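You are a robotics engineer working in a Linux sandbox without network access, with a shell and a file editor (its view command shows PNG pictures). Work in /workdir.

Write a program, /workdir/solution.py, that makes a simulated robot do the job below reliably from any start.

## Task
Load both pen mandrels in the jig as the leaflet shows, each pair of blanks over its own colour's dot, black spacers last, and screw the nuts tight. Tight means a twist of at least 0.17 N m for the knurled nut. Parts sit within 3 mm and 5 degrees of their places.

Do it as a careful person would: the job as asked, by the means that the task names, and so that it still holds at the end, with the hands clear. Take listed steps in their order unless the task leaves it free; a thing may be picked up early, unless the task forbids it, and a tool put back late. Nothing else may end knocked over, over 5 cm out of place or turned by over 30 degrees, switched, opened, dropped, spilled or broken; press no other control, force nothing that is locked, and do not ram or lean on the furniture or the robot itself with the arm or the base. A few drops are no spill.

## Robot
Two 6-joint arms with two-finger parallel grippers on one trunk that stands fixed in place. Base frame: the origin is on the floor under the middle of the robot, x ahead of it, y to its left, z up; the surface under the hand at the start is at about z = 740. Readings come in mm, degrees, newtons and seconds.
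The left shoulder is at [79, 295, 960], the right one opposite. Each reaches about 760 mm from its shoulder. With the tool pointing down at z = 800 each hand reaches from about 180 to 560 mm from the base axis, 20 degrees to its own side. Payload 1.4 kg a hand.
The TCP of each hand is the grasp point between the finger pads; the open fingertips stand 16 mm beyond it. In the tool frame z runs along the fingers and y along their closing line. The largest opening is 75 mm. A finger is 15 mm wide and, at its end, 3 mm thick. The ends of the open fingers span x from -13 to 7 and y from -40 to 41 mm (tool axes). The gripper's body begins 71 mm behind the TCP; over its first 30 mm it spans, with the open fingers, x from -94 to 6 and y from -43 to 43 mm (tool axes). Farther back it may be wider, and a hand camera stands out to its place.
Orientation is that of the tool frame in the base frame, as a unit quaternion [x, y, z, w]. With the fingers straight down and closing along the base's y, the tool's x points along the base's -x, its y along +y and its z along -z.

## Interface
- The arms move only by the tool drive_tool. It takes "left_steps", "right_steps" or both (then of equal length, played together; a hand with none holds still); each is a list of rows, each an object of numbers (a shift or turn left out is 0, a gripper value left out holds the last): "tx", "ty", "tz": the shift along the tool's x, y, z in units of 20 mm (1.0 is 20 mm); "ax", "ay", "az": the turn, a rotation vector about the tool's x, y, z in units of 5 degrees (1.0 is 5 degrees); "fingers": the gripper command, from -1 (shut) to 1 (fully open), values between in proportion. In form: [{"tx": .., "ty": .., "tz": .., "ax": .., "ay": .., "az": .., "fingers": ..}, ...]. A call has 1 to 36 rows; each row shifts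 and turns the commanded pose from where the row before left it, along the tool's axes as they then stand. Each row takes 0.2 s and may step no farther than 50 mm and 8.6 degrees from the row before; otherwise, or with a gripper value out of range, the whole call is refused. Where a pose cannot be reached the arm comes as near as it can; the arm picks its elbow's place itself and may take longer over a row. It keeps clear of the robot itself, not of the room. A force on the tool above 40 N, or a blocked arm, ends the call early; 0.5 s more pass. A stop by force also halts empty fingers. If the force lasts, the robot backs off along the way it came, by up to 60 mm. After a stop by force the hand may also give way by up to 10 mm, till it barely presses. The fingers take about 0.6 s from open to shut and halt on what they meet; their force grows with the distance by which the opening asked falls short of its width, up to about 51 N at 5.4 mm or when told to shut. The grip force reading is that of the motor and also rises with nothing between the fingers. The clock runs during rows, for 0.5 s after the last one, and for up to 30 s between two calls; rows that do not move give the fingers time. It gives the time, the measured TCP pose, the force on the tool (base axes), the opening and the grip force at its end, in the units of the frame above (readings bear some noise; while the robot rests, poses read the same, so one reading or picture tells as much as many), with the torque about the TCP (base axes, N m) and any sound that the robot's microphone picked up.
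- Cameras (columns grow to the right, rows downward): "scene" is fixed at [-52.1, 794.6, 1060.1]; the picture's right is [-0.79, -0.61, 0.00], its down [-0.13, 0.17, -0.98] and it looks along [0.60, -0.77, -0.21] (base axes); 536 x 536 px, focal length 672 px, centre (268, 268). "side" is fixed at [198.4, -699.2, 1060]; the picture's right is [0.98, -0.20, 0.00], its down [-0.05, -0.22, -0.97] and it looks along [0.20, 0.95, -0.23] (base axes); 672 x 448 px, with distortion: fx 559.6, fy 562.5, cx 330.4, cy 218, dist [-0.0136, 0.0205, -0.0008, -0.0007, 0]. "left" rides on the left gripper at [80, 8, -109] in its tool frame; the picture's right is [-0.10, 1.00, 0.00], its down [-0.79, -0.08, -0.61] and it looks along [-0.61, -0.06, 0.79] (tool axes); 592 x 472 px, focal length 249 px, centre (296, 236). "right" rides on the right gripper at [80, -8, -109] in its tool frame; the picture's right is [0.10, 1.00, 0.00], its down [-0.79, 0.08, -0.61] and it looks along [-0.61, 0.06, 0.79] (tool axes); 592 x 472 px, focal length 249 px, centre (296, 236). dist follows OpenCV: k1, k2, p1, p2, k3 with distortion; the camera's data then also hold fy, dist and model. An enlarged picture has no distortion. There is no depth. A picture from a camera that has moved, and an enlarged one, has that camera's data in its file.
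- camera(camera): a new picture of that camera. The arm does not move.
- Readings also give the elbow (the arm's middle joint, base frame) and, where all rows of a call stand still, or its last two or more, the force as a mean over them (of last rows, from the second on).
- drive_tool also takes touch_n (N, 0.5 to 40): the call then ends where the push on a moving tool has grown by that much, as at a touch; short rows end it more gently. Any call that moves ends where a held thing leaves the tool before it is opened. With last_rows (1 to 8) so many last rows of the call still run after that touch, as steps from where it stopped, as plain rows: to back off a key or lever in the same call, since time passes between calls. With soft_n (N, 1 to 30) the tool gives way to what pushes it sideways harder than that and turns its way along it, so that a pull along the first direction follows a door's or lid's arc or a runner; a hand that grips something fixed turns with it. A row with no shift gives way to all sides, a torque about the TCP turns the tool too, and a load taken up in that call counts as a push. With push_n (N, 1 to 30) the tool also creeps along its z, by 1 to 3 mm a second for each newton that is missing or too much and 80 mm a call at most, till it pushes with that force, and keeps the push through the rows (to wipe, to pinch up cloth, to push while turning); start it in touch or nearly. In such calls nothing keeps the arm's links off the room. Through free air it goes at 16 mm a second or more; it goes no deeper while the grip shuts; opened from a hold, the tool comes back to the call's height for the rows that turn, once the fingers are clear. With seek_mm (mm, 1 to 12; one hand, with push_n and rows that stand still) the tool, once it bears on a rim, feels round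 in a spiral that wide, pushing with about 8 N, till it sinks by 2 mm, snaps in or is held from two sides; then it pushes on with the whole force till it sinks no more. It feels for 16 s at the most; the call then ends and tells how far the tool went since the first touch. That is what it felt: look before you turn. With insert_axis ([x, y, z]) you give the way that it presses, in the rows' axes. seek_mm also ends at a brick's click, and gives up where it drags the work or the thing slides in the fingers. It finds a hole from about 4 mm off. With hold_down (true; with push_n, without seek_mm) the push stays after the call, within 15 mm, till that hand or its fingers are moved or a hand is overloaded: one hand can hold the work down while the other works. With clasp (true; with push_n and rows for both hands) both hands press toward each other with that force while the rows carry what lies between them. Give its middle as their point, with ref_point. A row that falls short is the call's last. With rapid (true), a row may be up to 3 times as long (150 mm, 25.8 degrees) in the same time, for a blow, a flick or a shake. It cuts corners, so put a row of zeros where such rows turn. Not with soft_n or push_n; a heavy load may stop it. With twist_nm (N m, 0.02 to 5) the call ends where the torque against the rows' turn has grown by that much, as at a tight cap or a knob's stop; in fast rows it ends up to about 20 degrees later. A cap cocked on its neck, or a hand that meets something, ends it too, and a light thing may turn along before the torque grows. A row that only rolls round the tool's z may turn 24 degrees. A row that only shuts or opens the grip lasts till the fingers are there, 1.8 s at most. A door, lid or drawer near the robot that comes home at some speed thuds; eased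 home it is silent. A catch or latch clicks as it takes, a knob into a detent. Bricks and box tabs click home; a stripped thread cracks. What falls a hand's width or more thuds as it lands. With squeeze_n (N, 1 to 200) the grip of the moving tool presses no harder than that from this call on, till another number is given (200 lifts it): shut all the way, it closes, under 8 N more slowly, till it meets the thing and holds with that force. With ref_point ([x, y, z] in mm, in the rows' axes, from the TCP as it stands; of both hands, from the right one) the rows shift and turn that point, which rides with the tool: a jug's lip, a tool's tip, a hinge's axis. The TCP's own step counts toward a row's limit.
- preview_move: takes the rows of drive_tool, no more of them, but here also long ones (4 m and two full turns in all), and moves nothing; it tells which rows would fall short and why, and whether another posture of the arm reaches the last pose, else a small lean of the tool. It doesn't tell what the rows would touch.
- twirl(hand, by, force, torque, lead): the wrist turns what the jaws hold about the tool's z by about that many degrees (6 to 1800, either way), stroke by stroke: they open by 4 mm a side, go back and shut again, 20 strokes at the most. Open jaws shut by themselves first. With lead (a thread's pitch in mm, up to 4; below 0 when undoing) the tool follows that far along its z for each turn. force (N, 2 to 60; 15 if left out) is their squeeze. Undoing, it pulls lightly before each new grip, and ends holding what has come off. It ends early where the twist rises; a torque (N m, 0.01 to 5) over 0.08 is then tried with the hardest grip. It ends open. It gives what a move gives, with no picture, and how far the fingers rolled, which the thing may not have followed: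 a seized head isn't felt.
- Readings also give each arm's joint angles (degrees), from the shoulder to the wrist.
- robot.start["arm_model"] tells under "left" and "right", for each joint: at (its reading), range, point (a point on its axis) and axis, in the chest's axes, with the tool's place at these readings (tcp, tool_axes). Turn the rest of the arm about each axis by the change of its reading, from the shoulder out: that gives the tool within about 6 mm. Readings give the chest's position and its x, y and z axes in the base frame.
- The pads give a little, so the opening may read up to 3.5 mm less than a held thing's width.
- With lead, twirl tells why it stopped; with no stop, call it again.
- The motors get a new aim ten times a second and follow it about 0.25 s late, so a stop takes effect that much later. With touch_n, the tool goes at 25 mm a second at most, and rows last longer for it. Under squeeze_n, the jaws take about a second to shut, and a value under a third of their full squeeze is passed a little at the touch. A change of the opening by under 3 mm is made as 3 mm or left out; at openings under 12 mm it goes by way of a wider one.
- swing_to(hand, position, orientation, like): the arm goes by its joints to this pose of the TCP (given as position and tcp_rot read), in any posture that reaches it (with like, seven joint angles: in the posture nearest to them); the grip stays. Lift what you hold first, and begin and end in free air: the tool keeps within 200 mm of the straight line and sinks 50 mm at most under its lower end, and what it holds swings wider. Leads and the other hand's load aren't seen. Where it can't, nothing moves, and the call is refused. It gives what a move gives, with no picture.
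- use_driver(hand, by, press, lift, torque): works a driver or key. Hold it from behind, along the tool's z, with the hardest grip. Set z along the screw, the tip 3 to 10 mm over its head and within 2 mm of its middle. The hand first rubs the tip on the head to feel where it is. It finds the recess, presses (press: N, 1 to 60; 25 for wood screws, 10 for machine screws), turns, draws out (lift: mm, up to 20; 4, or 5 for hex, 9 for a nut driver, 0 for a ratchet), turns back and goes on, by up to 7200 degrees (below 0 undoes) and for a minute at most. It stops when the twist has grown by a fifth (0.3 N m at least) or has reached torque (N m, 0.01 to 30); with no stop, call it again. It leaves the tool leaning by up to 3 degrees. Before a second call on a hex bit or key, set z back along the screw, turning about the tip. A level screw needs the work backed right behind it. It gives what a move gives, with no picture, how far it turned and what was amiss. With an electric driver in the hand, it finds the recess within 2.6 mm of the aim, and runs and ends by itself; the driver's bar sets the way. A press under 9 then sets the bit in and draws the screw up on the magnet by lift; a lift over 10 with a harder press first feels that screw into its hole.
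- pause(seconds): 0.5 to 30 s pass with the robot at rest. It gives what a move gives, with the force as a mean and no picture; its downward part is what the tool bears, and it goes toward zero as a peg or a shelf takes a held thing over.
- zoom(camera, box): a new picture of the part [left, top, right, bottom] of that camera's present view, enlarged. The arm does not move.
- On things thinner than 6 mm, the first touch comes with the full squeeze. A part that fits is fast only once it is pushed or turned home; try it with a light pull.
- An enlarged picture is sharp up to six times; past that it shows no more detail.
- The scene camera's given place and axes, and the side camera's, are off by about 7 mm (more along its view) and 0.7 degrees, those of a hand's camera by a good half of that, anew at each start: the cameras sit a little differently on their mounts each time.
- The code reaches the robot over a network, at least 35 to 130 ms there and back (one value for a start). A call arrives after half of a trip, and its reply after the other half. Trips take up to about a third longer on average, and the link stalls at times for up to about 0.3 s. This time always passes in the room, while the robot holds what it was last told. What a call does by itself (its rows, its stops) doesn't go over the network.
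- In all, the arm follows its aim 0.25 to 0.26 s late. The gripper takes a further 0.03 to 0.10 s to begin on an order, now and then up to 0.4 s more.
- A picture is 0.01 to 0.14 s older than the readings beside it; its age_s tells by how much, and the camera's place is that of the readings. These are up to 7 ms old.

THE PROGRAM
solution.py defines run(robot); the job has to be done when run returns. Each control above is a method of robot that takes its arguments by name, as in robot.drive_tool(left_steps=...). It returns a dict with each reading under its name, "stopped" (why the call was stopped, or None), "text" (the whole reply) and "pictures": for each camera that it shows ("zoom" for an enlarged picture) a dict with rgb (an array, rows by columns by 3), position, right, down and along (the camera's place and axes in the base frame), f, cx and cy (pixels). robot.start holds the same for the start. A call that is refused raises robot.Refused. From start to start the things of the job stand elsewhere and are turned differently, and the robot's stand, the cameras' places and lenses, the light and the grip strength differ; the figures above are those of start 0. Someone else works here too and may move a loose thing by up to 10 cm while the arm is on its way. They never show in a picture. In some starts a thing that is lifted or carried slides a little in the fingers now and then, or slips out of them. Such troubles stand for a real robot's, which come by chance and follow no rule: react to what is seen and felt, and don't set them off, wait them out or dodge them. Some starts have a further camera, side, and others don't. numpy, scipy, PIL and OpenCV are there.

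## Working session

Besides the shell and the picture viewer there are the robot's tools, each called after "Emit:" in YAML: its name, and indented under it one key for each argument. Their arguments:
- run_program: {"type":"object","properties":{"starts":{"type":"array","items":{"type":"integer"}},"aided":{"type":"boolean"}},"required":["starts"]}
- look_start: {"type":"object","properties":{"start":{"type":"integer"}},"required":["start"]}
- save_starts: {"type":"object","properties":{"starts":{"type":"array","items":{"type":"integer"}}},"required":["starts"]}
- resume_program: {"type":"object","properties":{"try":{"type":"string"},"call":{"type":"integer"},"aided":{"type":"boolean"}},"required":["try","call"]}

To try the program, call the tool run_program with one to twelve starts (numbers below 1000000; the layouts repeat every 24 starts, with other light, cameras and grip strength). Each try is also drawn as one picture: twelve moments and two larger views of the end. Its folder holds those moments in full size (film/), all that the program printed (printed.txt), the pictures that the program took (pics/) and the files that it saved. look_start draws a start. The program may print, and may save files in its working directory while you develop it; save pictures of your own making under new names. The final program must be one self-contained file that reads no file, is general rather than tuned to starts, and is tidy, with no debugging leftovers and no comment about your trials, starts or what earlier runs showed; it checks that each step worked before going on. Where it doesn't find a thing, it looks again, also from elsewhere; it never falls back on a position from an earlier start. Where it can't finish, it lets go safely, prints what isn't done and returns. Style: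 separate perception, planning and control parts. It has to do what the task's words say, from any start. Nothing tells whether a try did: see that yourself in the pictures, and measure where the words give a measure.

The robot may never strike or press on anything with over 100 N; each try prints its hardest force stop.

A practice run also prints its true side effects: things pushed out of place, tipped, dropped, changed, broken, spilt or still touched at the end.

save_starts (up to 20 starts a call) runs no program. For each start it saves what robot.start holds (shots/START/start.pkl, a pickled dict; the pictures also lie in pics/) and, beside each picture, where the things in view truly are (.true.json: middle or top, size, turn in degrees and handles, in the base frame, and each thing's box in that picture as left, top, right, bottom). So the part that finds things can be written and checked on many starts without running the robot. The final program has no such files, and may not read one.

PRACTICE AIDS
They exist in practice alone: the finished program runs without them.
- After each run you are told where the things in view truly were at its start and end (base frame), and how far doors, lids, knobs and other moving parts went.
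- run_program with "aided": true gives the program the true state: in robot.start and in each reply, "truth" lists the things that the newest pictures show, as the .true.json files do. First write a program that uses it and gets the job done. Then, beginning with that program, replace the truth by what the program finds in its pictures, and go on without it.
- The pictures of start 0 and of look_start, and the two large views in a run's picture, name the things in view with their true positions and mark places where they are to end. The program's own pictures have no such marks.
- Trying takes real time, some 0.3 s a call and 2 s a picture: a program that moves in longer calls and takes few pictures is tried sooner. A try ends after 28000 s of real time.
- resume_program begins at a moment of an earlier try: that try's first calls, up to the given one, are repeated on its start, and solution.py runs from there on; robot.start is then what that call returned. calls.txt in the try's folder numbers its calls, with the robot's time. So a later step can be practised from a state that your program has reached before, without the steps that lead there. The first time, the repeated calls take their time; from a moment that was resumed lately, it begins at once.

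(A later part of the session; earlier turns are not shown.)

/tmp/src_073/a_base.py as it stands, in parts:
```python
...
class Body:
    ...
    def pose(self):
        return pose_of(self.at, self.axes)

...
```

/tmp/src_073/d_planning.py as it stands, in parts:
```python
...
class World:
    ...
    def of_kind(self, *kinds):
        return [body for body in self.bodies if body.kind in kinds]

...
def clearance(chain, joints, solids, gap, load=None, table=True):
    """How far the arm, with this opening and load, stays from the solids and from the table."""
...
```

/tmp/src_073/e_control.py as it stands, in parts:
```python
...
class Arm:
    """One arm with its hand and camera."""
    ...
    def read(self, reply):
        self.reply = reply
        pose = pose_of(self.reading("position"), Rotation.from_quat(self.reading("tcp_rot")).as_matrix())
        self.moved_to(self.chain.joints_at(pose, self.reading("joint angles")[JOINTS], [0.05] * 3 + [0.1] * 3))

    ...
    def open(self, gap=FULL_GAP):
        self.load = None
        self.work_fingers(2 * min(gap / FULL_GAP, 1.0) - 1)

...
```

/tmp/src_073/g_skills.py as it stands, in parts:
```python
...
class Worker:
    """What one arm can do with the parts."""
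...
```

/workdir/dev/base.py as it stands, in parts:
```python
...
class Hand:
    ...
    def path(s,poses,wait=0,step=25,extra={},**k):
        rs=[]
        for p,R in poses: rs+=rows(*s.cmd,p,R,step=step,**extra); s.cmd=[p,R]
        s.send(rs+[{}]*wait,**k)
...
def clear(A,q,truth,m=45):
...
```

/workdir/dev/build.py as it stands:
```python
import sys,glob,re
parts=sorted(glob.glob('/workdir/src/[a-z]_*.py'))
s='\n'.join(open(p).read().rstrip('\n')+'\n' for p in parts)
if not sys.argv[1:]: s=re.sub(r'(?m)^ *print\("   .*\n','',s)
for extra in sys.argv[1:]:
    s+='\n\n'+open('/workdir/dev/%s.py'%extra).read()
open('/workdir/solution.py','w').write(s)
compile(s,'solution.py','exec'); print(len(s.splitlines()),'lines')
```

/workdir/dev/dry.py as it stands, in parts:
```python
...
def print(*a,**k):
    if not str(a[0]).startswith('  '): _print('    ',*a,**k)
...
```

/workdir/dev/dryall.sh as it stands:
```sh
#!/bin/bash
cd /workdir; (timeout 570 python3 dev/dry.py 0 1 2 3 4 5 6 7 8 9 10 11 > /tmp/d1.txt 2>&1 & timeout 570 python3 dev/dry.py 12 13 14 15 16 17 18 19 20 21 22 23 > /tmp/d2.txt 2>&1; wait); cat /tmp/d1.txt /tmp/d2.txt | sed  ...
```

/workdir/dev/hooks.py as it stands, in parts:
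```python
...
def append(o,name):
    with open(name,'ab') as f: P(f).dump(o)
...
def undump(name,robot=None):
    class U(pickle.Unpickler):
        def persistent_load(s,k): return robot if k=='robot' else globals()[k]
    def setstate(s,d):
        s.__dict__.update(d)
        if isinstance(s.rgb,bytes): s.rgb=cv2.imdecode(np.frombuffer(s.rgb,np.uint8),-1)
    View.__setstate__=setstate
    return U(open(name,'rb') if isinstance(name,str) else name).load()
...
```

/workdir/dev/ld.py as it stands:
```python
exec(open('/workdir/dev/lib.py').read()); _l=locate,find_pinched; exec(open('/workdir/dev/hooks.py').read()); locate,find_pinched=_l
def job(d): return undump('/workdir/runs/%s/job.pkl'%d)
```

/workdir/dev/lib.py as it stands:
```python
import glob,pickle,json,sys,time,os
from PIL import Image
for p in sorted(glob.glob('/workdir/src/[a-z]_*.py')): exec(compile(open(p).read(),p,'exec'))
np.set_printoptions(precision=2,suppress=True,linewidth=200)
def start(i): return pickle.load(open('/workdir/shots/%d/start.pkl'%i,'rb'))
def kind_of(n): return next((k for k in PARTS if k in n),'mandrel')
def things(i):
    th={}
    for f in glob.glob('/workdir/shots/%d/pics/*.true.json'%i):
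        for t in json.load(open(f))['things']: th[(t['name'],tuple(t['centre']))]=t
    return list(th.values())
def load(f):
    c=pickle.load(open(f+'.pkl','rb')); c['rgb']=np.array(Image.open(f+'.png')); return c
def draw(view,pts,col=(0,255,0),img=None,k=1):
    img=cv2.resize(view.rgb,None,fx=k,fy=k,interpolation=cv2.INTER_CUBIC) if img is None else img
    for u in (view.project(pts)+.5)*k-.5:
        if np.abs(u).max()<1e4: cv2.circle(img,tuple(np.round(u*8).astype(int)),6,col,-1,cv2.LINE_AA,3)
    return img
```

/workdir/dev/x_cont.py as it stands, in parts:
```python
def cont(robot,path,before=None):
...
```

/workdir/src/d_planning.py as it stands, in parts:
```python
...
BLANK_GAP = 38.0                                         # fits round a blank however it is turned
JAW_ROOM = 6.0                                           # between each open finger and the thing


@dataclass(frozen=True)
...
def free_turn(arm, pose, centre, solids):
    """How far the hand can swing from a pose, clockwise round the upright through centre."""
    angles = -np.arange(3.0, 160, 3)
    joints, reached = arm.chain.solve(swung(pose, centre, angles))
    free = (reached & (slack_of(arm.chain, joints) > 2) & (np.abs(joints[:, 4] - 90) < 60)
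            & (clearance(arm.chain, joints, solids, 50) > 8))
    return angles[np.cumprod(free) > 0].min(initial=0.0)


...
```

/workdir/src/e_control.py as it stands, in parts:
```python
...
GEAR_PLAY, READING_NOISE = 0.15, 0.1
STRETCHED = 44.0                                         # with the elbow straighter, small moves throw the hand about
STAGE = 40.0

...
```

```bash
cd /workdir; cat > dev/x_b2.py <<'E'
def run(robot):
    def before(J):
        W=J.world; s=[s for s in W.stacks if s.colour=='yellow'][0]; nut=s.bodies.pop(); s.tight=s.threaded=False
        nut.at=np.array([446.,-196,740]); nut.axes=np.eye(3); W.mishaps.clear(); J.doubted.clear()
        sw=Arm.swing; rt=Worker.retreat
        def tell(a,tag):
            r=a.robot.camera(camera='scene'); T=r.get('truth') or []
            out=[]
            for t in T:
                p=t.get('middle') or t.get('top')
                if p and abs(p[0]-540)<8 and abs(p[1]+5)<60 and p[1]<60 and p[2]>820: out.append('%s %s z%.1f %.1f'%(t['name'][:6],np.round(p[:2],1),p[2],t.get('turn',t.get('turn_deg',0)) or 0) if 'name' in t else str(t))
            print(tag,out)
        def swing(a,*x,**k):
            try: sw(a,*x,**k)
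            finally:
                if abs(x[3]-x[2])>10: tell(a,'swing %.0f>%.0f'%(x[2],x[3]))
        def retreat(w): rt(w); tell(w.arm,'retreat')
        Arm.swing=swing; Worker.retreat=retreat
        tell(J.arms[0],'start'); print(str(J.arms[0].robot.truth)[:600])
    cont(robot,'072_start178',before)
E
python3 dev/build.py hooks x_full x_cont x_b2; python3 -c "
import json,glob
f=glob.glob('/workdir/shots/0/**/*.true.json',recursive=True)[0]; print(open(f).read()[:700])"
```

```text
3466 lines
{"time_s": 0.0, "things": [{"name": "pen mandrel", "centre": [486.0, 350.0, 871.0], "size": [22.0, 25.0, 239.0], "yaw": -90.0, "tilt": 0, "foot_top_z": [751.0, 990.0], "box": [361, 125, 373, 225]}, {"name": "steel bushing", "centre": [390.0, 17.0, 745.0], "size": [13.0, 13.0, 11.0], "yaw": -148.0, "tilt": 0, "foot_top_z": [740.0, 751.0], "box": [358, 314, 368, 325]}, {"name": "purple pen blank", "centre": [404.0, 116.0, 765.0], "size": [19.0, 19.0, 50.0], "yaw": -113.0, "tilt": 0, "foot_top_z": [740.0, 790.0], "box": [349, 264, 363, 299]}, {"name": "brass bushing", "centre": [403.0, -38.0, 746.0], "size": [16.0, 16.0, 12.0], "yaw": -87.0, "tilt": 0, "foot_top_z": [740.0, 752.0], "box": [377,
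```

```bash
cd /workdir; python3 - <<'E'
s=open('/workdir/dev/x_b2.py').read()
a=s.index("                p=t.get('middle')"); b=s.index("            print(tag,out)")
s=s[:a]+"""                p=t['centre']
                if abs(p[0]-540)<8 and -20<p[1]<30 and p[2]>820: out.append('%s%.0f:%.0f'%(t['name'][:3],p[2],t['yaw']))
"""+s[b:]
s=s.replace("print(tag,out)","print(tag,' '.join(sorted(out)))").replace("; print(str(J.arms[0].robot.truth)[:600])","")
open('/workdir/dev/x_b2.py','w').write(s)
E
python3 dev/build.py hooks x_full x_cont x_b2
```

```text
3466 lines
```

Emit:
resume_program:
  try: "072_start178"
  call: 1219
  aided: true

```text
start 178: the program ran to its end; ended at 2775 s after 232 calls; force stops 0; side effects: none; picture: runs/074_start178/film.png
truly, at the start (base frame, mm): pen mandrel middle [536.0, 300.0, 871.0], turned -90.0 degrees; steel bushing middle [412.0, -55.0, 745.0], turned 156.0 degrees; purple pen blank middle [391.0, 221.0, 765.0], turned -135.0 degrees; brass bushing middle [491.0, -121.0, 746.0], turned -13.0 degrees; purple pen blank middle [439.0, 342.0, 765.0], turned 117.0 degrees; steel bushing middle [397.0, -133.0, 745.0], turned -35.0 degrees; black spacer middle [458.0, -78.0, 748.0], turned -97.0 degrees; pen mandrel middle [604.0, 300.0, 871.0], turned -90.0 degrees; steel bushing middle [415.0, -17.0, 745.0], turned 154.0 degrees; yellow pen blank middle [381.0, 106.0, 765.0], turned -117.0 degrees; brass bushing middle [362.0, -123.0, 746.0], turned 67.0 degrees; yellow pen blank middle [377.0, 312.0, 765.0], turned -174.0 degrees; steel bushing middle [603.0, -93.0, 745.0], turned -145.0 degrees; black spacer middle [631.0, 54.0, 748.0], turned 119.0 degrees; knurled nut middle [434.0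, -210.0, 745.0], turned -6.0 degrees; knurled nut middle [548.0, 211.0, 745.0], turned -123.0 degrees
truly, at the end (base frame, mm): pen mandrel middle [540.0, 105.0, 871.0], turned -94.0 degrees; steel bushing middle [540.0, 105.0, 829.0], turned 178.0 degrees; purple pen blank middle [540.0, 105.0, 860.0], turned -92.0 degrees; brass bushing middle [540.0, -5.0, 891.0], turned -17.0 degrees; purple pen blank middle [540.0, 105.0, 922.0], turned 89.0 degrees; steel bushing middle [540.0, -5.0, 829.0], turned -27.0 degrees; black spacer middle [540.0, -5.0, 966.0], turned -86.0 degrees; pen mandrel middle [540.0, -5.0, 870.0], turned -94.0 degrees; steel bushing middle [540.0, 105.0, 952.0], turned -59.0 degrees; yellow pen blank middle [540.0, -5.0, 922.0], turned -80.0 degrees; brass bushing middle [540.0, 105.0, 891.0], turned 136.0 degrees; yellow pen blank middle [540.0, -5.0, 860.0], turned -179.0 degrees; steel bushing middle [540.0, -5.0, 952.0], turned -130.0 degrees; black spacer middle [540.0, 105.0, 966.0], turned 81.0 degrees; knurled nut middle [540.0, -5.0, 979.0], turned -22.0 degrees; knurled nut middle [540.0, 105.0, 979.0], turned -158.0 degrees
Both done
calls 232 setbacks 0 t 2775 real 330 [8, 8] [True, True]
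```

```bash
cd /workdir; grep -E '^(start|swing|retreat|   stroke|  >|   wrench)' runs/074_start178/detail.txt | cut -c1-150
```

```text
start bla966:-87 bra891:-11 pen871:-90 ste829:-22 ste952:-132 yel860:-173 yel922:-84
  > nut [ 446. -196.] r tilt 49 lean 0.0 askew 0.0 az 20.0 50.0 cost 9.0 yellow call 1 see 0 t 2289
swing 0>-66 bla966:-90 bra891:-14 knu985:-39 pen871:-94 ste830:-26 ste952:-136 yel860:-177 yel922:-88
swing -66>0 bla966:-86 bra891:-11 knu985:-34 pen870:-90 ste829:-23 ste952:-132 yel860:-174 yel922:-85
retreat bla966:-86 bra891:-11 knu985:-34 pen870:-90 ste829:-23 ste952:-132 yel860:-174 yel922:-85
  > screw l 60 20.0 call 48 see 13 t 2367
swing 0>-111 bla966:-90 bra891:-15 knu985:-147 pen871:-94 ste829:-26 ste952:-136 yel860:-178 yel922:-89
   stroke 0 -111 23.9 0.00 over spacer 5.0
swing -111>0 bla966:-75 bra891:-9 knu985:-142 pen871:-88 ste829:-21 ste952:-120 yel860:-172 yel922:-72
swing 0>-111 bla966:-80 bra891:-15 knu985:109 pen871:-93 ste830:-26 ste952:-125 yel860:-177 yel922:-77
   stroke 1 -111 22.9 0.00 over spacer 4.7
swing -111>0 bla966:-80 bra891:-14 knu985:109 pen871:-93 ste829:-26 ste952:-125 yel860:-177 yel922:-77
swing 0>-111 bla966:-80 bra891:-15 knu984:-1 pen871:-94 ste829:-26 ste952:-125 yel860:-178 yel922:-78
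   stroke 2 -111 24.2 0.00 over spacer 4.4
swing -111>0 bla966:-80 bra891:-15 knu984:-1 pen871:-94 ste829:-26 ste952:-125 yel860:-177 yel922:-78
swing 0>-111 bla966:-81 bra891:-15 knu984:-113 pen871:-94 ste829:-27 ste952:-126 yel860:-178 yel922:-78
   stroke 3 -111 22.9 0.00 over spacer 4.1
swing -111>0 bla966:-79 bra891:-14 knu984:-112 pen871:-92 ste829:-25 ste952:-124 yel860:-176 yel922:-76
swing 0>-105 bla966:-81 bra891:-15 knu984:144 pen871:-94 ste829:-26 ste952:-126 yel860:-178 yel922:-78
   stroke 4 -105 24.2 0.00 over spacer 3.8
swing -105>0 bla966:-81 bra891:-15 knu984:144 pen871:-94 ste829:-26 ste952:-126 yel860:-177 yel922:-78
swing 0>-105 bla966:-81 bra891:-15 knu983:38 pen871:-94 ste829:-27 ste952:-126 yel860:-178 yel922:-78
   stroke 5 -105 23.9 0.00 over spacer 3.5
swing -105>0 bla966:-81 bra891:-15 knu983:38 pen871:-94 ste829:-27 ste952:-126 yel860:-178 yel922:-78
swing 0>-105 bla966:-81 bra891:-15 knu983:-64 pen871:-94 ste829:-26 ste952:-126 yel860:-178 yel922:-78
   stroke 6 -105 22.9 0.00 over spacer 3.2
swing -105>0 bla966:-81 bra891:-15 knu983:-64 pen871:-93 ste829:-26 ste952:-126 yel860:-177 yel922:-77
swing 0>-105 bla966:-81 bra891:-15 knu983:-166 pen871:-94 ste829:-27 ste952:-126 yel860:-178 yel922:-78
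   stroke 7 -105 23.9 0.00 over spacer 2.9
swing -105>0 bla966:-81 bra891:-15 knu983:-166 pen871:-94 ste829:-26 ste952:-126 yel860:-178 yel922:-78
swing 0>-105 bla966:-81 bra891:-15 knu982:89 pen871:-94 ste829:-27 ste952:-126 yel860:-178 yel922:-78
   stroke 8 -105 24.2 0.00 over spacer 2.6
swing -105>0 bla966:-81 bra891:-15 knu982:89 pen871:-94 ste829:-26 ste952:-126 yel860:-178 yel922:-78
swing 0>-102 bla966:-81 bra891:-15 knu982:-14 pen871:-94 ste829:-27 ste952:-126 yel860:-178 yel922:-78
   stroke 9 -102 22.9 0.00 over spacer 2.3
swing -102>0 bla966:-81 bra891:-15 knu982:-14 pen871:-94 ste829:-26 ste952:-126 yel860:-178 yel922:-78
swing 0>-102 bla966:-81 bra891:-15 knu982:-108 pen871:-93 ste830:-26 ste953:-126 yel860:-177 yel922:-77
   stroke 10 -102 22.9 0.00 over spacer 2.0
swing -102>0 bla966:-81 bra891:-14 knu982:-108 pen871:-93 ste829:-26 ste952:-126 yel860:-177 yel922:-77
swing 0>-102 bla966:-81 bra891:-15 knu982:152 pen871:-94 ste830:-26 ste953:-126 yel860:-178 yel922:-78
   stroke 11 -102 23.9 0.00 over spacer 1.7
swing -102>0 bla966:-81 bra891:-15 knu982:152 pen871:-93 ste829:-26 ste952:-126 yel860:-177 yel922:-77
swing 0>-102 bla966:-81 bra891:-15 knu981:50 pen871:-94 ste830:-27 ste953:-126 yel860:-178 yel922:-78
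   stroke 12 -102 24.2 0.00 over spacer 1.5
swing -102>0 bla966:-81 bra891:-15 knu981:50 pen871:-94 ste829:-27 ste952:-126 yel860:-178 yel922:-78
swing 0>-102 bla966:-81 bra891:-15 knu981:-54 pen871:-94 ste830:-27 ste953:-126 yel860:-178 yel922:-78
   stroke 13 -102 23.2 0.00 over spacer 1.2
swing -102>0 bla966:-81 bra891:-15 knu981:-54 pen871:-94 ste829:-27 ste952:-126 yel860:-178 yel922:-78
swing 0>-102 bla966:-81 bra891:-15 knu981:-152 pen871:-93 ste830:-26 ste953:-126 yel860:-177 yel922:-77
   stroke 14 -102 22.9 0.00 over spacer 0.9
swing -102>0 bla966:-81 bra891:-14 knu981:-151 pen871:-93 ste829:-26 ste952:-126 yel860:-177 yel922:-77
swing 0>-102 bla966:-81 bra891:-15 knu981:116 pen871:-94 ste830:-26 ste953:-126 yel860:-178 yel922:-78
   stroke 15 -102 22.9 0.00 over spacer 0.6
swing -102>0 bla966:-81 bra891:-15 knu981:116 pen871:-94 ste829:-26 ste952:-126 yel860:-177 yel922:-78
swing 0>-102 bla966:-81 bra891:-15 knu980:16 pen871:-94 ste830:-26 ste953:-126 yel860:-178 yel922:-78
   stroke 16 -102 23.9 0.00 over spacer 0.3
swing -102>0 bla966:-81 bra891:-14 knu980:16 pen871:-93 ste829:-26 ste952:-126 yel860:-177 yel922:-77
swing 0>-102 bla966:-81 bra891:-15 knu980:-86 pen871:-94 ste830:-27 ste953:-126 yel860:-178 yel922:-78
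   stroke 17 -102 24.2 0.00 over spacer 0.0
swing -102>0 bla966:-81 bra891:-15 knu980:-86 pen871:-93 ste829:-26 ste952:-126 yel860:-177 yel922:-78
swing 0>-102 bla966:-81 bra891:-15 knu980:171 pen871:-94 ste830:-26 ste953:-126 yel860:-178 yel922:-78
   stroke 18 -102 23.2 0.00 over spacer -0.2
swing -102>0 bla966:-81 bra891:-15 knu980:171 pen871:-94 ste829:-26 ste952:-126 yel860:-178 yel922:-78
swing 0>-102 bla966:-82 bra891:-15 knu980:73 pen871:-93 ste830:-26 ste953:-126 yel860:-178 yel922:-78
   stroke 19 -102 22.9 0.00 over spacer -0.5
swing -102>0 bla966:-81 bra891:-15 knu979:74 pen870:-93 ste829:-26 ste952:-126 yel860:-177 yel922:-78
swing 0>-102 bla966:-84 bra891:-16 knu979:-2 pen871:-93 ste830:-27 ste952:-128 yel860:-178 yel922:-79
   stroke 20 -89 22.9 0.13 over spacer -0.8
swing -89>0 bla966:-84 bra891:-16 knu979:-2 pen870:-93 ste829:-26 ste952:-128 yel860:-178 yel922:-79
   wrench idle 0.03 [0.   0.15 0.21 0.17 0.21 0.21 0.24 0.27 0.25 0.27 0.32]
   stroke 21 -25 22.9 0.32 over spacer -1.1
swing -25>0 bla966:-86 bra891:-17 knu979:-22 pen870:-94 ste829:-27 ste952:-130 yel860:-179 yel922:-80
retreat bla966:-86 bra891:-17 knu979:-22 pen870:-94 ste829:-27 ste952:-130 yel860:-179 yel922:-80
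```

```bash
cd /workdir; awk '$1>=50 && $1<=100' runs/074_start178/readings.txt | cut -c1-150; python3 - <<'E'
exec(open('/workdir/dev/ld.py').read())
J=job('074_start178'); a=J.arms[0]; ch=a.chain
L=undump('/workdir/runs/074_start178/log.pkl')
k=0
for l in L:
    if l[0]=='glide' and l[1]=='left' and len(l[3])>12 and abs(ch.pose(l[2])[2,3]-985)<15:
        w=l[3]; k+=1
        if k<5:
            print('from',l[2].round(1),'to',l[5].round(1),'n',len(w)); print('  way first',w[0].round(1),' min elbow',w[:,2].min().round(1),' start tcp',ch.pose(l[2])[:3,3].round(1),'way0',ch.pose(w[0])[:3,3].round(1),'end',ch.pose(l[5])[:3,3].round(1),'goal',ch.pose(w[-1])[:3,3].round(1))
print([b.at for b in J.world.of_kind('nut')])
E
```

```text
50 2368.6 swing l n0  p[ 214.1  538.3 1056.6] F[0. 0. 0.] T[0.01 0.01 0.  ] gap 46.5 g 0  
51 2376.4 drive l n36  p[ 517.4   97.1 1042.1] F[-3.  3. -2.] T[ 0.03  0.05 -0.04] gap 46.5 g 0  
52 2379.2 drive l n11  p[496.8 -22.3 974. ] F[ 0. -1.  2.] T[ 0.04  0.03 -0.04] gap 46.5 g 0  
54 2381.8 drive l n9  p[541.5  -3.  980.7] F[-4.  3. -1.] T[0.   0.   0.04] gap 46.5 g 0  
55 2382.7 swing l n0  p[541.6  -3.1 980.7] F[-4.  4. -1.] T[ 0.04 -0.03  0.03] gap 46.5 g 0  
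57 2385.5 drive l n2 {'squeeze_n': 22} p[542.3  -3.2 980.9] F[-2.  2.  0.] T[0.05 0.02 0.03] gap 23.9 g 17  
58 2391.8 drive l n22 {'twist_nm': 0.13} p[537.7   5.8 992.5] F[-2.  0.  0.] T[-0.01 -0.06  0.04] gap 23.9 g 17  
60 2393.2 drive l n2  p[537.9   5.9 992.5] F[-3.  0.  0.] T[ 0.02 -0.03  0.04] gap 45.9 g 0  
61 2397.4 drive l n18  p[539.8  -4.3 979.1] F[-3.  4. -1.] T[ 0.    0.01 -0.05] gap 45.9 g 0  
63 2400.3 drive l n2 {'squeeze_n': 22} p[539.6  -4.5 979.2] F[-0.  2. -0.] T[-0.02  0.08 -0.03] gap 22.9 g 18  
64 2409.5 drive l n22 {'twist_nm': 0.13} p[539.7   6.8 990.8] F[-1. -1.  2.] T[ 0.02 -0.01  0.06] gap 22.9 g 17  
66 2410.8 drive l n2  p[539.7   6.8 990.7] F[-0. -1.  1.] T[ 0.03 -0.03  0.05] gap 45.9 g 0  
67 2415.1 drive l n18  p[540.1  -4.  977.7] F[-4.  5. -2.] T[-0.03  0.01 -0.04] gap 45.9 g 0  
69 2416.6 drive l n4 {'rapid': True} p[540.6  -3.6 982.5] F[ 2. -2.  2.] T[0.03 0.01 0.04] gap 45.9 g 0  
70 2418.0 drive l n4 {'rapid': True} p[539.1  -1.8 976.5] F[-2.  3. -1.] T[-0.06 -0.03 -0.02] gap 45.9 g 0  
71 2419.4 drive l n4 {'rapid': True} p[538.6  -4.3 979.4] F[ 0. -1.  0.] T[0.02 0.02 0.  ] gap 45.9 g 0  
72 2422.1 drive l n2 {'squeeze_n': 22} p[538.4  -4.3 979.2] F[-1.  1.  0.] T[ 0.   -0.01 -0.03] gap 24.2 g 17  
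73 2429.5 drive l n22 {'twist_nm': 0.13} p[538.2   6.6 990.1] F[-5.  0. -1.] T[-0.02 -0.06  0.04] gap 24.2 g 17  
75 2430.9 drive l n2  p[538.2   6.9 990.2] F[-0.  0.  1.] T[ 0.06  0.02 -0.01] gap 46.2 g 0  
76 2435.1 drive l n18  p[539.9  -4.  979.2] F[-3.  4. -2.] T[-0.04 -0.01 -0.03] gap 46.2 g 0  
78 2436.0 swing l n0  p[539.5  -4.2 977.6] F[-3.  4. -2.] T[-0.05  0.   -0.07] gap 46.2 g 0  
80 2437.6 drive l n4 {'rapid': True} p[539.8  -3.9 979.9] F[-1.  0. -1.] T[0.   0.03 0.  ] gap 46.2 g 0  
81 2440.2 drive l n2 {'squeeze_n': 22} p[539.8  -4.2 980.1] F[ 1. -1. -1.] T[-0.02  0.04  0.  ] gap 22.9 g 17  
82 2448.5 drive l n22 {'twist_nm': 0.13} p[537.4   5.9 990.8] F[-3.  0. -1.] T[0.   0.01 0.06] gap 22.9 g 17  
84 2449.8 drive l n2  p[536.    7.  984.8] F[2. 0. 1.] T[0.02 0.05 0.05] gap 45.9 g 0  
85 2454.0 drive l n18  p[539.1  -4.1 977.5] F[-4.  4. -1.] T[-0.03  0.03 -0.05] gap 45.9 g 0  
87 2455.5 drive l n4 {'rapid': True} p[539.4  -4.1 978.3] F[-1. -0.  0.] T[0.03 0.01 0.02] gap 45.9 g 0  
88 2457.9 drive l n2 {'squeeze_n': 22} p[539.5  -4.2 978.4] F[-1.  1.  0.] T[ 0.    0.01 -0.03] gap 24.2 g 18  
89 2466.4 drive l n21 {'twist_nm': 0.13} p[537.4   6.4 988.6] F[-4.  0.  1.] T[ 0.04 -0.06  0.03] gap 24.2 g 17  
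91 2467.7 drive l n2  p[537.6   6.6 988.6] F[-4. -0. -1.] T[0.06 0.   0.05] gap 46.2 g 0  
92 2471.7 drive l n17  p[539.7  -4.3 977.4] F[-3.  4. -2.] T[-0.02 -0.02 -0.03] gap 46.2 g 0  
94 2473.2 drive l n4 {'rapid': True} p[538.7  -4.1 980.8] F[ 0. -1. -0.] T[ 0.03  0.01 -0.01] gap 46.2 g 0  
95 2474.6 drive l n4 {'rapid': True} p[539.   -3.3 979.7] F[ 0.  0. -0.] T[ 0.01 -0.05 -0.02] gap 46.2 g 0  
96 2476.1 drive l n4 {'rapid': True} p[539.   -4.3 976.7] F[-2.  1. -1.] T[-0.02 -0.02  0.  ] gap 46.2 g 0  
97 2477.5 drive l n4 {'rapid': True} p[540.5  -4.5 979.9] F[-1.  1. -0.] T[-0.02 -0.03  0.02] gap 46.2 g 0  
98 2478.9 drive l n4 {'rapid': True} p[540.4  -4.2 980.4] F[ 0. -0. -0.] T[0.   0.01 0.02] gap 46.2 g 0  
99 2481.8 drive l n2 {'squeeze_n': 22} p[540.3  -4.5 980.5] F[ 1. -1. -1.] T[-0.01 -0.04  0.03] gap 23.9 g 17  
100 2489.0 drive l n21 {'twist_nm': 0.13} p[536.5   6.2 990.1] F[-4. -2. -1.] T[ 0.   -0.02  0.07] gap 23.9 g 17  
from [ 34.1  32.2  68.6  55.3 125.2  58.5] to [-58.7  -3.7  90.2  73.   87.8   3.3] n 39
  way first [ 34.   31.1  68.5  56.1 125.   58.6]  min elbow 67.0  start tcp [502.7  96.4 981.3] way0 [500.5  98.2 989.9] end [ 203.6  549.7 1055.4] goal [ 205.1  551.1 1055. ]
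from [ 42.1  42.6  58.8  39.5 136.2  46.3] to [ 18.7  56.2  32.5  64.2  30.2 -55.6] n 20
  way first [ 41.9  39.8  64.1  34.3 134.2  42.6]  min elbow 32.7  start tcp [545.9  11.5 987.1] way0 [543.3  11.2 986.6] end [548.1  16.9 986.7] goal [548.4  18.1 986.3]
from [ 18.7  56.2  32.5  64.2  30.2 -55.6] to [ 42.2  42.6  59.   39.9 135.9  46.6] n 15
  way first [ 18.9  49.3  46.1  52.8  32.2 -49.5]  min elbow 46.1  start tcp [548.3  17.  986.7] way0 [548.1  18.1 986.3] end [543.5  10.4 985.3] goal [543.3  11.  986.6]
from [ 42.3  42.6  58.9  40.  135.9  46.8] to [ 18.5  57.2  31.   65.   30.2 -55.8] n 20
  way first [ 41.9  39.8  64.2  34.2 134.2  42.6]  min elbow 32.9  start tcp [543.4  10.2 985.4] way0 [543.3  11.2 986.3] end [550.   17.9 985. ] goal [548.4  18.1 986. ]
[array([546.04, 121.82, 974.07]), array([547.51,  11.39, 974.22])]
```

```bash
cd /workdir; python3 - <<'E'
import sys
sys.path.insert(0,'/workdir/dev'); from sub import *
sub('e','''STRETCHED = 44.0                                         # with the elbow straighter, small moves throw the hand about
''','')
sub('d','''JAW_ROOM = 6.0                                           # between each open finger and the thing
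''','''JAW_ROOM = 6.0                                           # between each open finger and the thing
STRETCHED = 44.0                                         # with the elbow straighter, small moves throw the hand about
''')
sub('d','''            & (clearance(arm.chain, joints, solids, 50) > 8))
    return angles''','''            & (joints[:, 2] > min(STRETCHED + 4, joints[0, 2] - 5)) & (clearance(arm.chain, joints, solids, 50) > 8))
    return angles''')
E
python3 dev/build.py hooks x_full x_cont x_b2
```

```text
3466 lines
```

Emit:
resume_program:
  try: "072_start178"
  call: 1219
  aided: true

```text
start 178: the program ran to its end; ended at 2810 s after 261 calls; force stops 0; side effects: none; picture: runs/075_start178/film.png
truly, at the start (base frame, mm): pen mandrel middle [536.0, 300.0, 871.0], turned -90.0 degrees; steel bushing middle [412.0, -55.0, 745.0], turned 156.0 degrees; purple pen blank middle [391.0, 221.0, 765.0], turned -135.0 degrees; brass bushing middle [491.0, -121.0, 746.0], turned -13.0 degrees; purple pen blank middle [439.0, 342.0, 765.0], turned 117.0 degrees; steel bushing middle [397.0, -133.0, 745.0], turned -35.0 degrees; black spacer middle [458.0, -78.0, 748.0], turned -97.0 degrees; pen mandrel middle [604.0, 300.0, 871.0], turned -90.0 degrees; steel bushing middle [415.0, -17.0, 745.0], turned 154.0 degrees; yellow pen blank middle [381.0, 106.0, 765.0], turned -117.0 degrees; brass bushing middle [362.0, -123.0, 746.0], turned 67.0 degrees; yellow pen blank middle [377.0, 312.0, 765.0], turned -174.0 degrees; steel bushing middle [603.0, -93.0, 745.0], turned -145.0 degrees; black spacer middle [631.0, 54.0, 748.0], turned 119.0 degrees; knurled nut middle [434.0, -210.0, 745.0], turned -6.0 degrees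; knurled nut middle [548.0, 211.0, 745.0], turned -123.0 degrees
truly, at the end (base frame, mm): pen mandrel middle [540.0, 105.0, 871.0], turned -94.0 degrees; steel bushing middle [540.0, 105.0, 829.0], turned 178.0 degrees; purple pen blank middle [540.0, 105.0, 860.0], turned -92.0 degrees; brass bushing middle [540.0, -5.0, 891.0], turned -17.0 degrees; purple pen blank middle [540.0, 105.0, 922.0], turned 89.0 degrees; steel bushing middle [540.0, -5.0, 829.0], turned -27.0 degrees; black spacer middle [540.0, -5.0, 966.0], turned -95.0 degrees; pen mandrel middle [540.0, -5.0, 871.0], turned -94.0 degrees; steel bushing middle [540.0, 105.0, 952.0], turned -59.0 degrees; yellow pen blank middle [540.0, -5.0, 922.0], turned -91.0 degrees; brass bushing middle [540.0, 105.0, 891.0], turned 136.0 degrees; yellow pen blank middle [540.0, -5.0, 860.0], turned -179.0 degrees; steel bushing middle [540.0, -5.0, 952.0], turned -139.0 degrees; black spacer middle [540.0, 105.0, 966.0], turned 81.0 degrees; knurled nut middle [540.0, -5.0, 979.0], turned -22.0 degrees; knurled nut middle [540.0, 105.0, 979.0], turned -158.0 degrees
Both done
calls 261 setbacks 0 t 2810 real 322 [8, 8] [True, True]
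```

```bash
cd /workdir; grep -E '^(start|swing|retreat|   stroke|  >|   wrench)' runs/075_start178/detail.txt | cut -c1-110 | (head -18; echo ...; tail -8); bash dev/dryall.sh
```

```text
start bla966:-87 bra891:-11 pen871:-90 ste829:-22 ste952:-132 yel860:-173 yel922:-84
  > nut [ 446. -196.] r tilt 49 lean 0.0 askew 0.0 az 20.0 50.0 cost 9.0 yellow call 1 see 0 t 2289
swing 0>-54 bla966:-91 bra891:-15 knu985:-27 pen871:-94 ste829:-26 ste952:-136 yel860:-178 yel922:-89
swing -54>0 bla966:-91 bra891:-15 knu985:-27 pen871:-94 ste829:-26 ste952:-136 yel860:-177 yel922:-89
retreat bla966:-91 bra891:-15 knu985:-27 pen871:-94 ste829:-26 ste952:-136 yel860:-177 yel922:-89
  > screw l 60 20.0 call 74 see 14 t 2401
swing 0>-105 bla966:-92 bra891:-15 knu985:-131 pen871:-94 ste829:-26 ste952:-136 yel860:-177 yel922:-89
   stroke 0 -105 24.2 0.00 over spacer 5.0
swing -105>0 bla966:-92 bra891:-15 knu985:-131 pen871:-94 ste829:-26 ste952:-136 yel860:-177 yel922:-89
swing 0>-105 bla966:-92 bra891:-15 knu985:121 pen871:-94 ste829:-26 ste952:-136 yel860:-177 yel922:-89
   stroke 1 -105 23.2 0.00 over spacer 4.7
swing -105>0 bla966:-91 bra891:-14 knu985:121 pen871:-94 ste829:-26 ste952:-136 yel860:-177 yel922:-88
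swing 0>-105 bla966:-91 bra891:-14 knu984:24 pen871:-93 ste830:-26 ste952:-136 yel860:-177 yel922:-88
   stroke 2 -105 22.6 0.00 over spacer 4.4
swing -105>0 bla966:-91 bra891:-14 knu984:24 pen871:-93 ste829:-26 ste952:-136 yel860:-177 yel922:-88
swing 0>-105 bla966:-91 bra891:-14 knu984:-80 pen871:-93 ste830:-26 ste952:-136 yel860:-177 yel922:-88
   stroke 3 -105 24.2 0.00 over spacer 4.1
swing -105>0 bla966:-91 bra891:-14 knu984:-80 pen871:-93 ste829:-26 ste952:-136 yel860:-177 yel922:-88
...
0(1031) 1(1146) 2(1114) 3(1158) 4(1068) 5(1201) 6(1216) 7(1117) 8(1202) 9(1205) 10(1232) 11(1121) 12(1130) 13(1147) 14(1328) 15(1122) 16(1130) 17(1109) 18(1148) 19(1244) 20(1128) 21(1195) 22(1133) 23(1207) 
```

```bash
cd /workdir; python3 - <<'E'
import sys
sys.path.insert(0,'/workdir/dev'); from sub import *
sub('d','''            & (joints[:, 2] > min(STRETCHED + 4, joints[0, 2] - 5)) & (clearance(arm.chain, joints, solids, 50) > 8))
''','''            & ((joints[:, 2] > STRETCHED + 4) | (angles > -55)) & (clearance(arm.chain, joints, solids, 50) > 8))
''')
E
sed -n 1,60p dev/dry.py | cut -c1-200; cat dev/lib.py | head
```

```text
"""kinematic dry run of the whole job"""
exec(open('/workdir/dev/ev_plan.py').read().split("if __name__")[0])
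import traceback
_print=print
def print(*a,**k):
    if not str(a[0]).startswith('  '): _print('    ',*a,**k)
MIN=[]
def glide(s,way,rest=2,**o):
    way=np.array(way); 
    if not o.get('twist_nm') is None:
        s.turns+=abs(difference(s.chain.pose(way[-1]),s.pose)[5])
    s.joints=way[-1]+RNG.normal(0,.08,6); s.t+=.2*(len(way)+rest)+.6; s.n+=1
    if o.get('twist_nm') and s.turns>2100: s.turns=0; raise Stopped('twist')
def tap(s,w): s.joints=s.joints+w; s.t+=1.4; s.n+=1
def aopen(s,gap=75): s.load=None; s._gap=gap; s.n+=1; s.t+=1
def ashut(s,f): s._gap=s.width; s.n+=1; s.t+=1.5
Arm.glide,Arm.tap,Arm.open,Arm.shut,Arm.resync=glide,tap,aopen,ashut,lambda s:None
Arm.gap=property(lambda s:s._gap); Arm._gap=75; Arm.t=Arm.n=Arm.turns=0; Arm.width=25
_close=Worker.close_on
def close_on(s,b,g): s.arm.width=width_of(b); _close(s,b,g)
def look(s,body,*a,**k):
    s.arm.n+=1; p=contour(body,s.arm.frame.eye)[0]
    if s.arm.frame.shows(p).mean()<.6: print('out of view',body.kind,body.pivot,'%.2f'%s.arm.frame.shows(p).mean(),traceback.extract_stack()[-2].name)
    return Fix(replace(body,score=.9),unit(body.middle-s.arm.frame.eye),1.0)
def fhm(s,sunk):
    s.arm.n+=1; return replace(s.arm.held,score=.9)
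Worker.find_held_mandrel=fhm
Worker.close_on,Worker.look,Worker.wrench=close_on,look,lambda s,*a:.3
_outl=outlooks
def outlooks(arm,world,tool,place):
    r=_outl(arm,world,tool,place)
    if len(r)<2: print('outlooks',len(r))
    return r
def srun(s):
    for a in s.arms: a.rise()
def review(s,*a): raise SystemExit('review')
Survey.run=srun
def step(s):
  try: _step(s)
  except Trouble:
    print(''.join(l for l in traceback.format_exc().splitlines(True) if ' in ' in l and 'File' in l)[-420:].replace('  File "/workdir/src/','').replace('\n',' ')); s.bad=True
    raise
_step=Job.step; Job.step=step; Survey.review=lambda s,*a:None
if __name__=='__main__':
  for st in map(int,sys.argv[1:]) if sys.argv[1:] else range(24):
    RNG=np.random.default_rng(st); t=time.time(); J=Job(Fake(start(st))); W=world_of(st); J.world.__dict__.update(W.__dict__); J.MOST_SETBACKS=3
    try: J.work(); J.finish()
    except Hopeless as e: print('FAILED',e)
    _print(st,[len(s.bodies) for s in J.world.stacks],[s.tight for s in J.world.stacks],'calls',sum(a.n for a in J.arms),'t %.0f'%sum(a.t for a in J.arms),'%.0fs'%(time.time()-t),flush=True)
import glob,pickle,json,sys,time,os
from PIL import Image
for p in sorted(glob.glob('/workdir/src/[a-z]_*.py')): exec(compile(open(p).read(),p,'exec'))
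np.set_printoptions(precision=2,suppress=True,linewidth=200)
def start(i): return pickle.load(open('/workdir/shots/%d/start.pkl'%i,'rb'))
def kind_of(n): return next((k for k in PARTS if k in n),'mandrel')
def things(i):
    th={}
    for f in glob.glob('/workdir/shots/%d/pics/*.true.json'%i):
        for t in json.load(open(f))['things']: th[(t['name'],tuple(t['centre']))]=t
```

```bash
cd /workdir; df -h . | tail -1; rm -rf runs/05[0-9]_start*/pics runs/06[0-9]_start*/pics 2>/dev/null; df -h . | tail -1; python3 dev/build.py hooks x_full
```

```text
/dev/vda        252G   60G   22G  74% /
/dev/vda        252G   54G   28G  66% /
3429 lines
```

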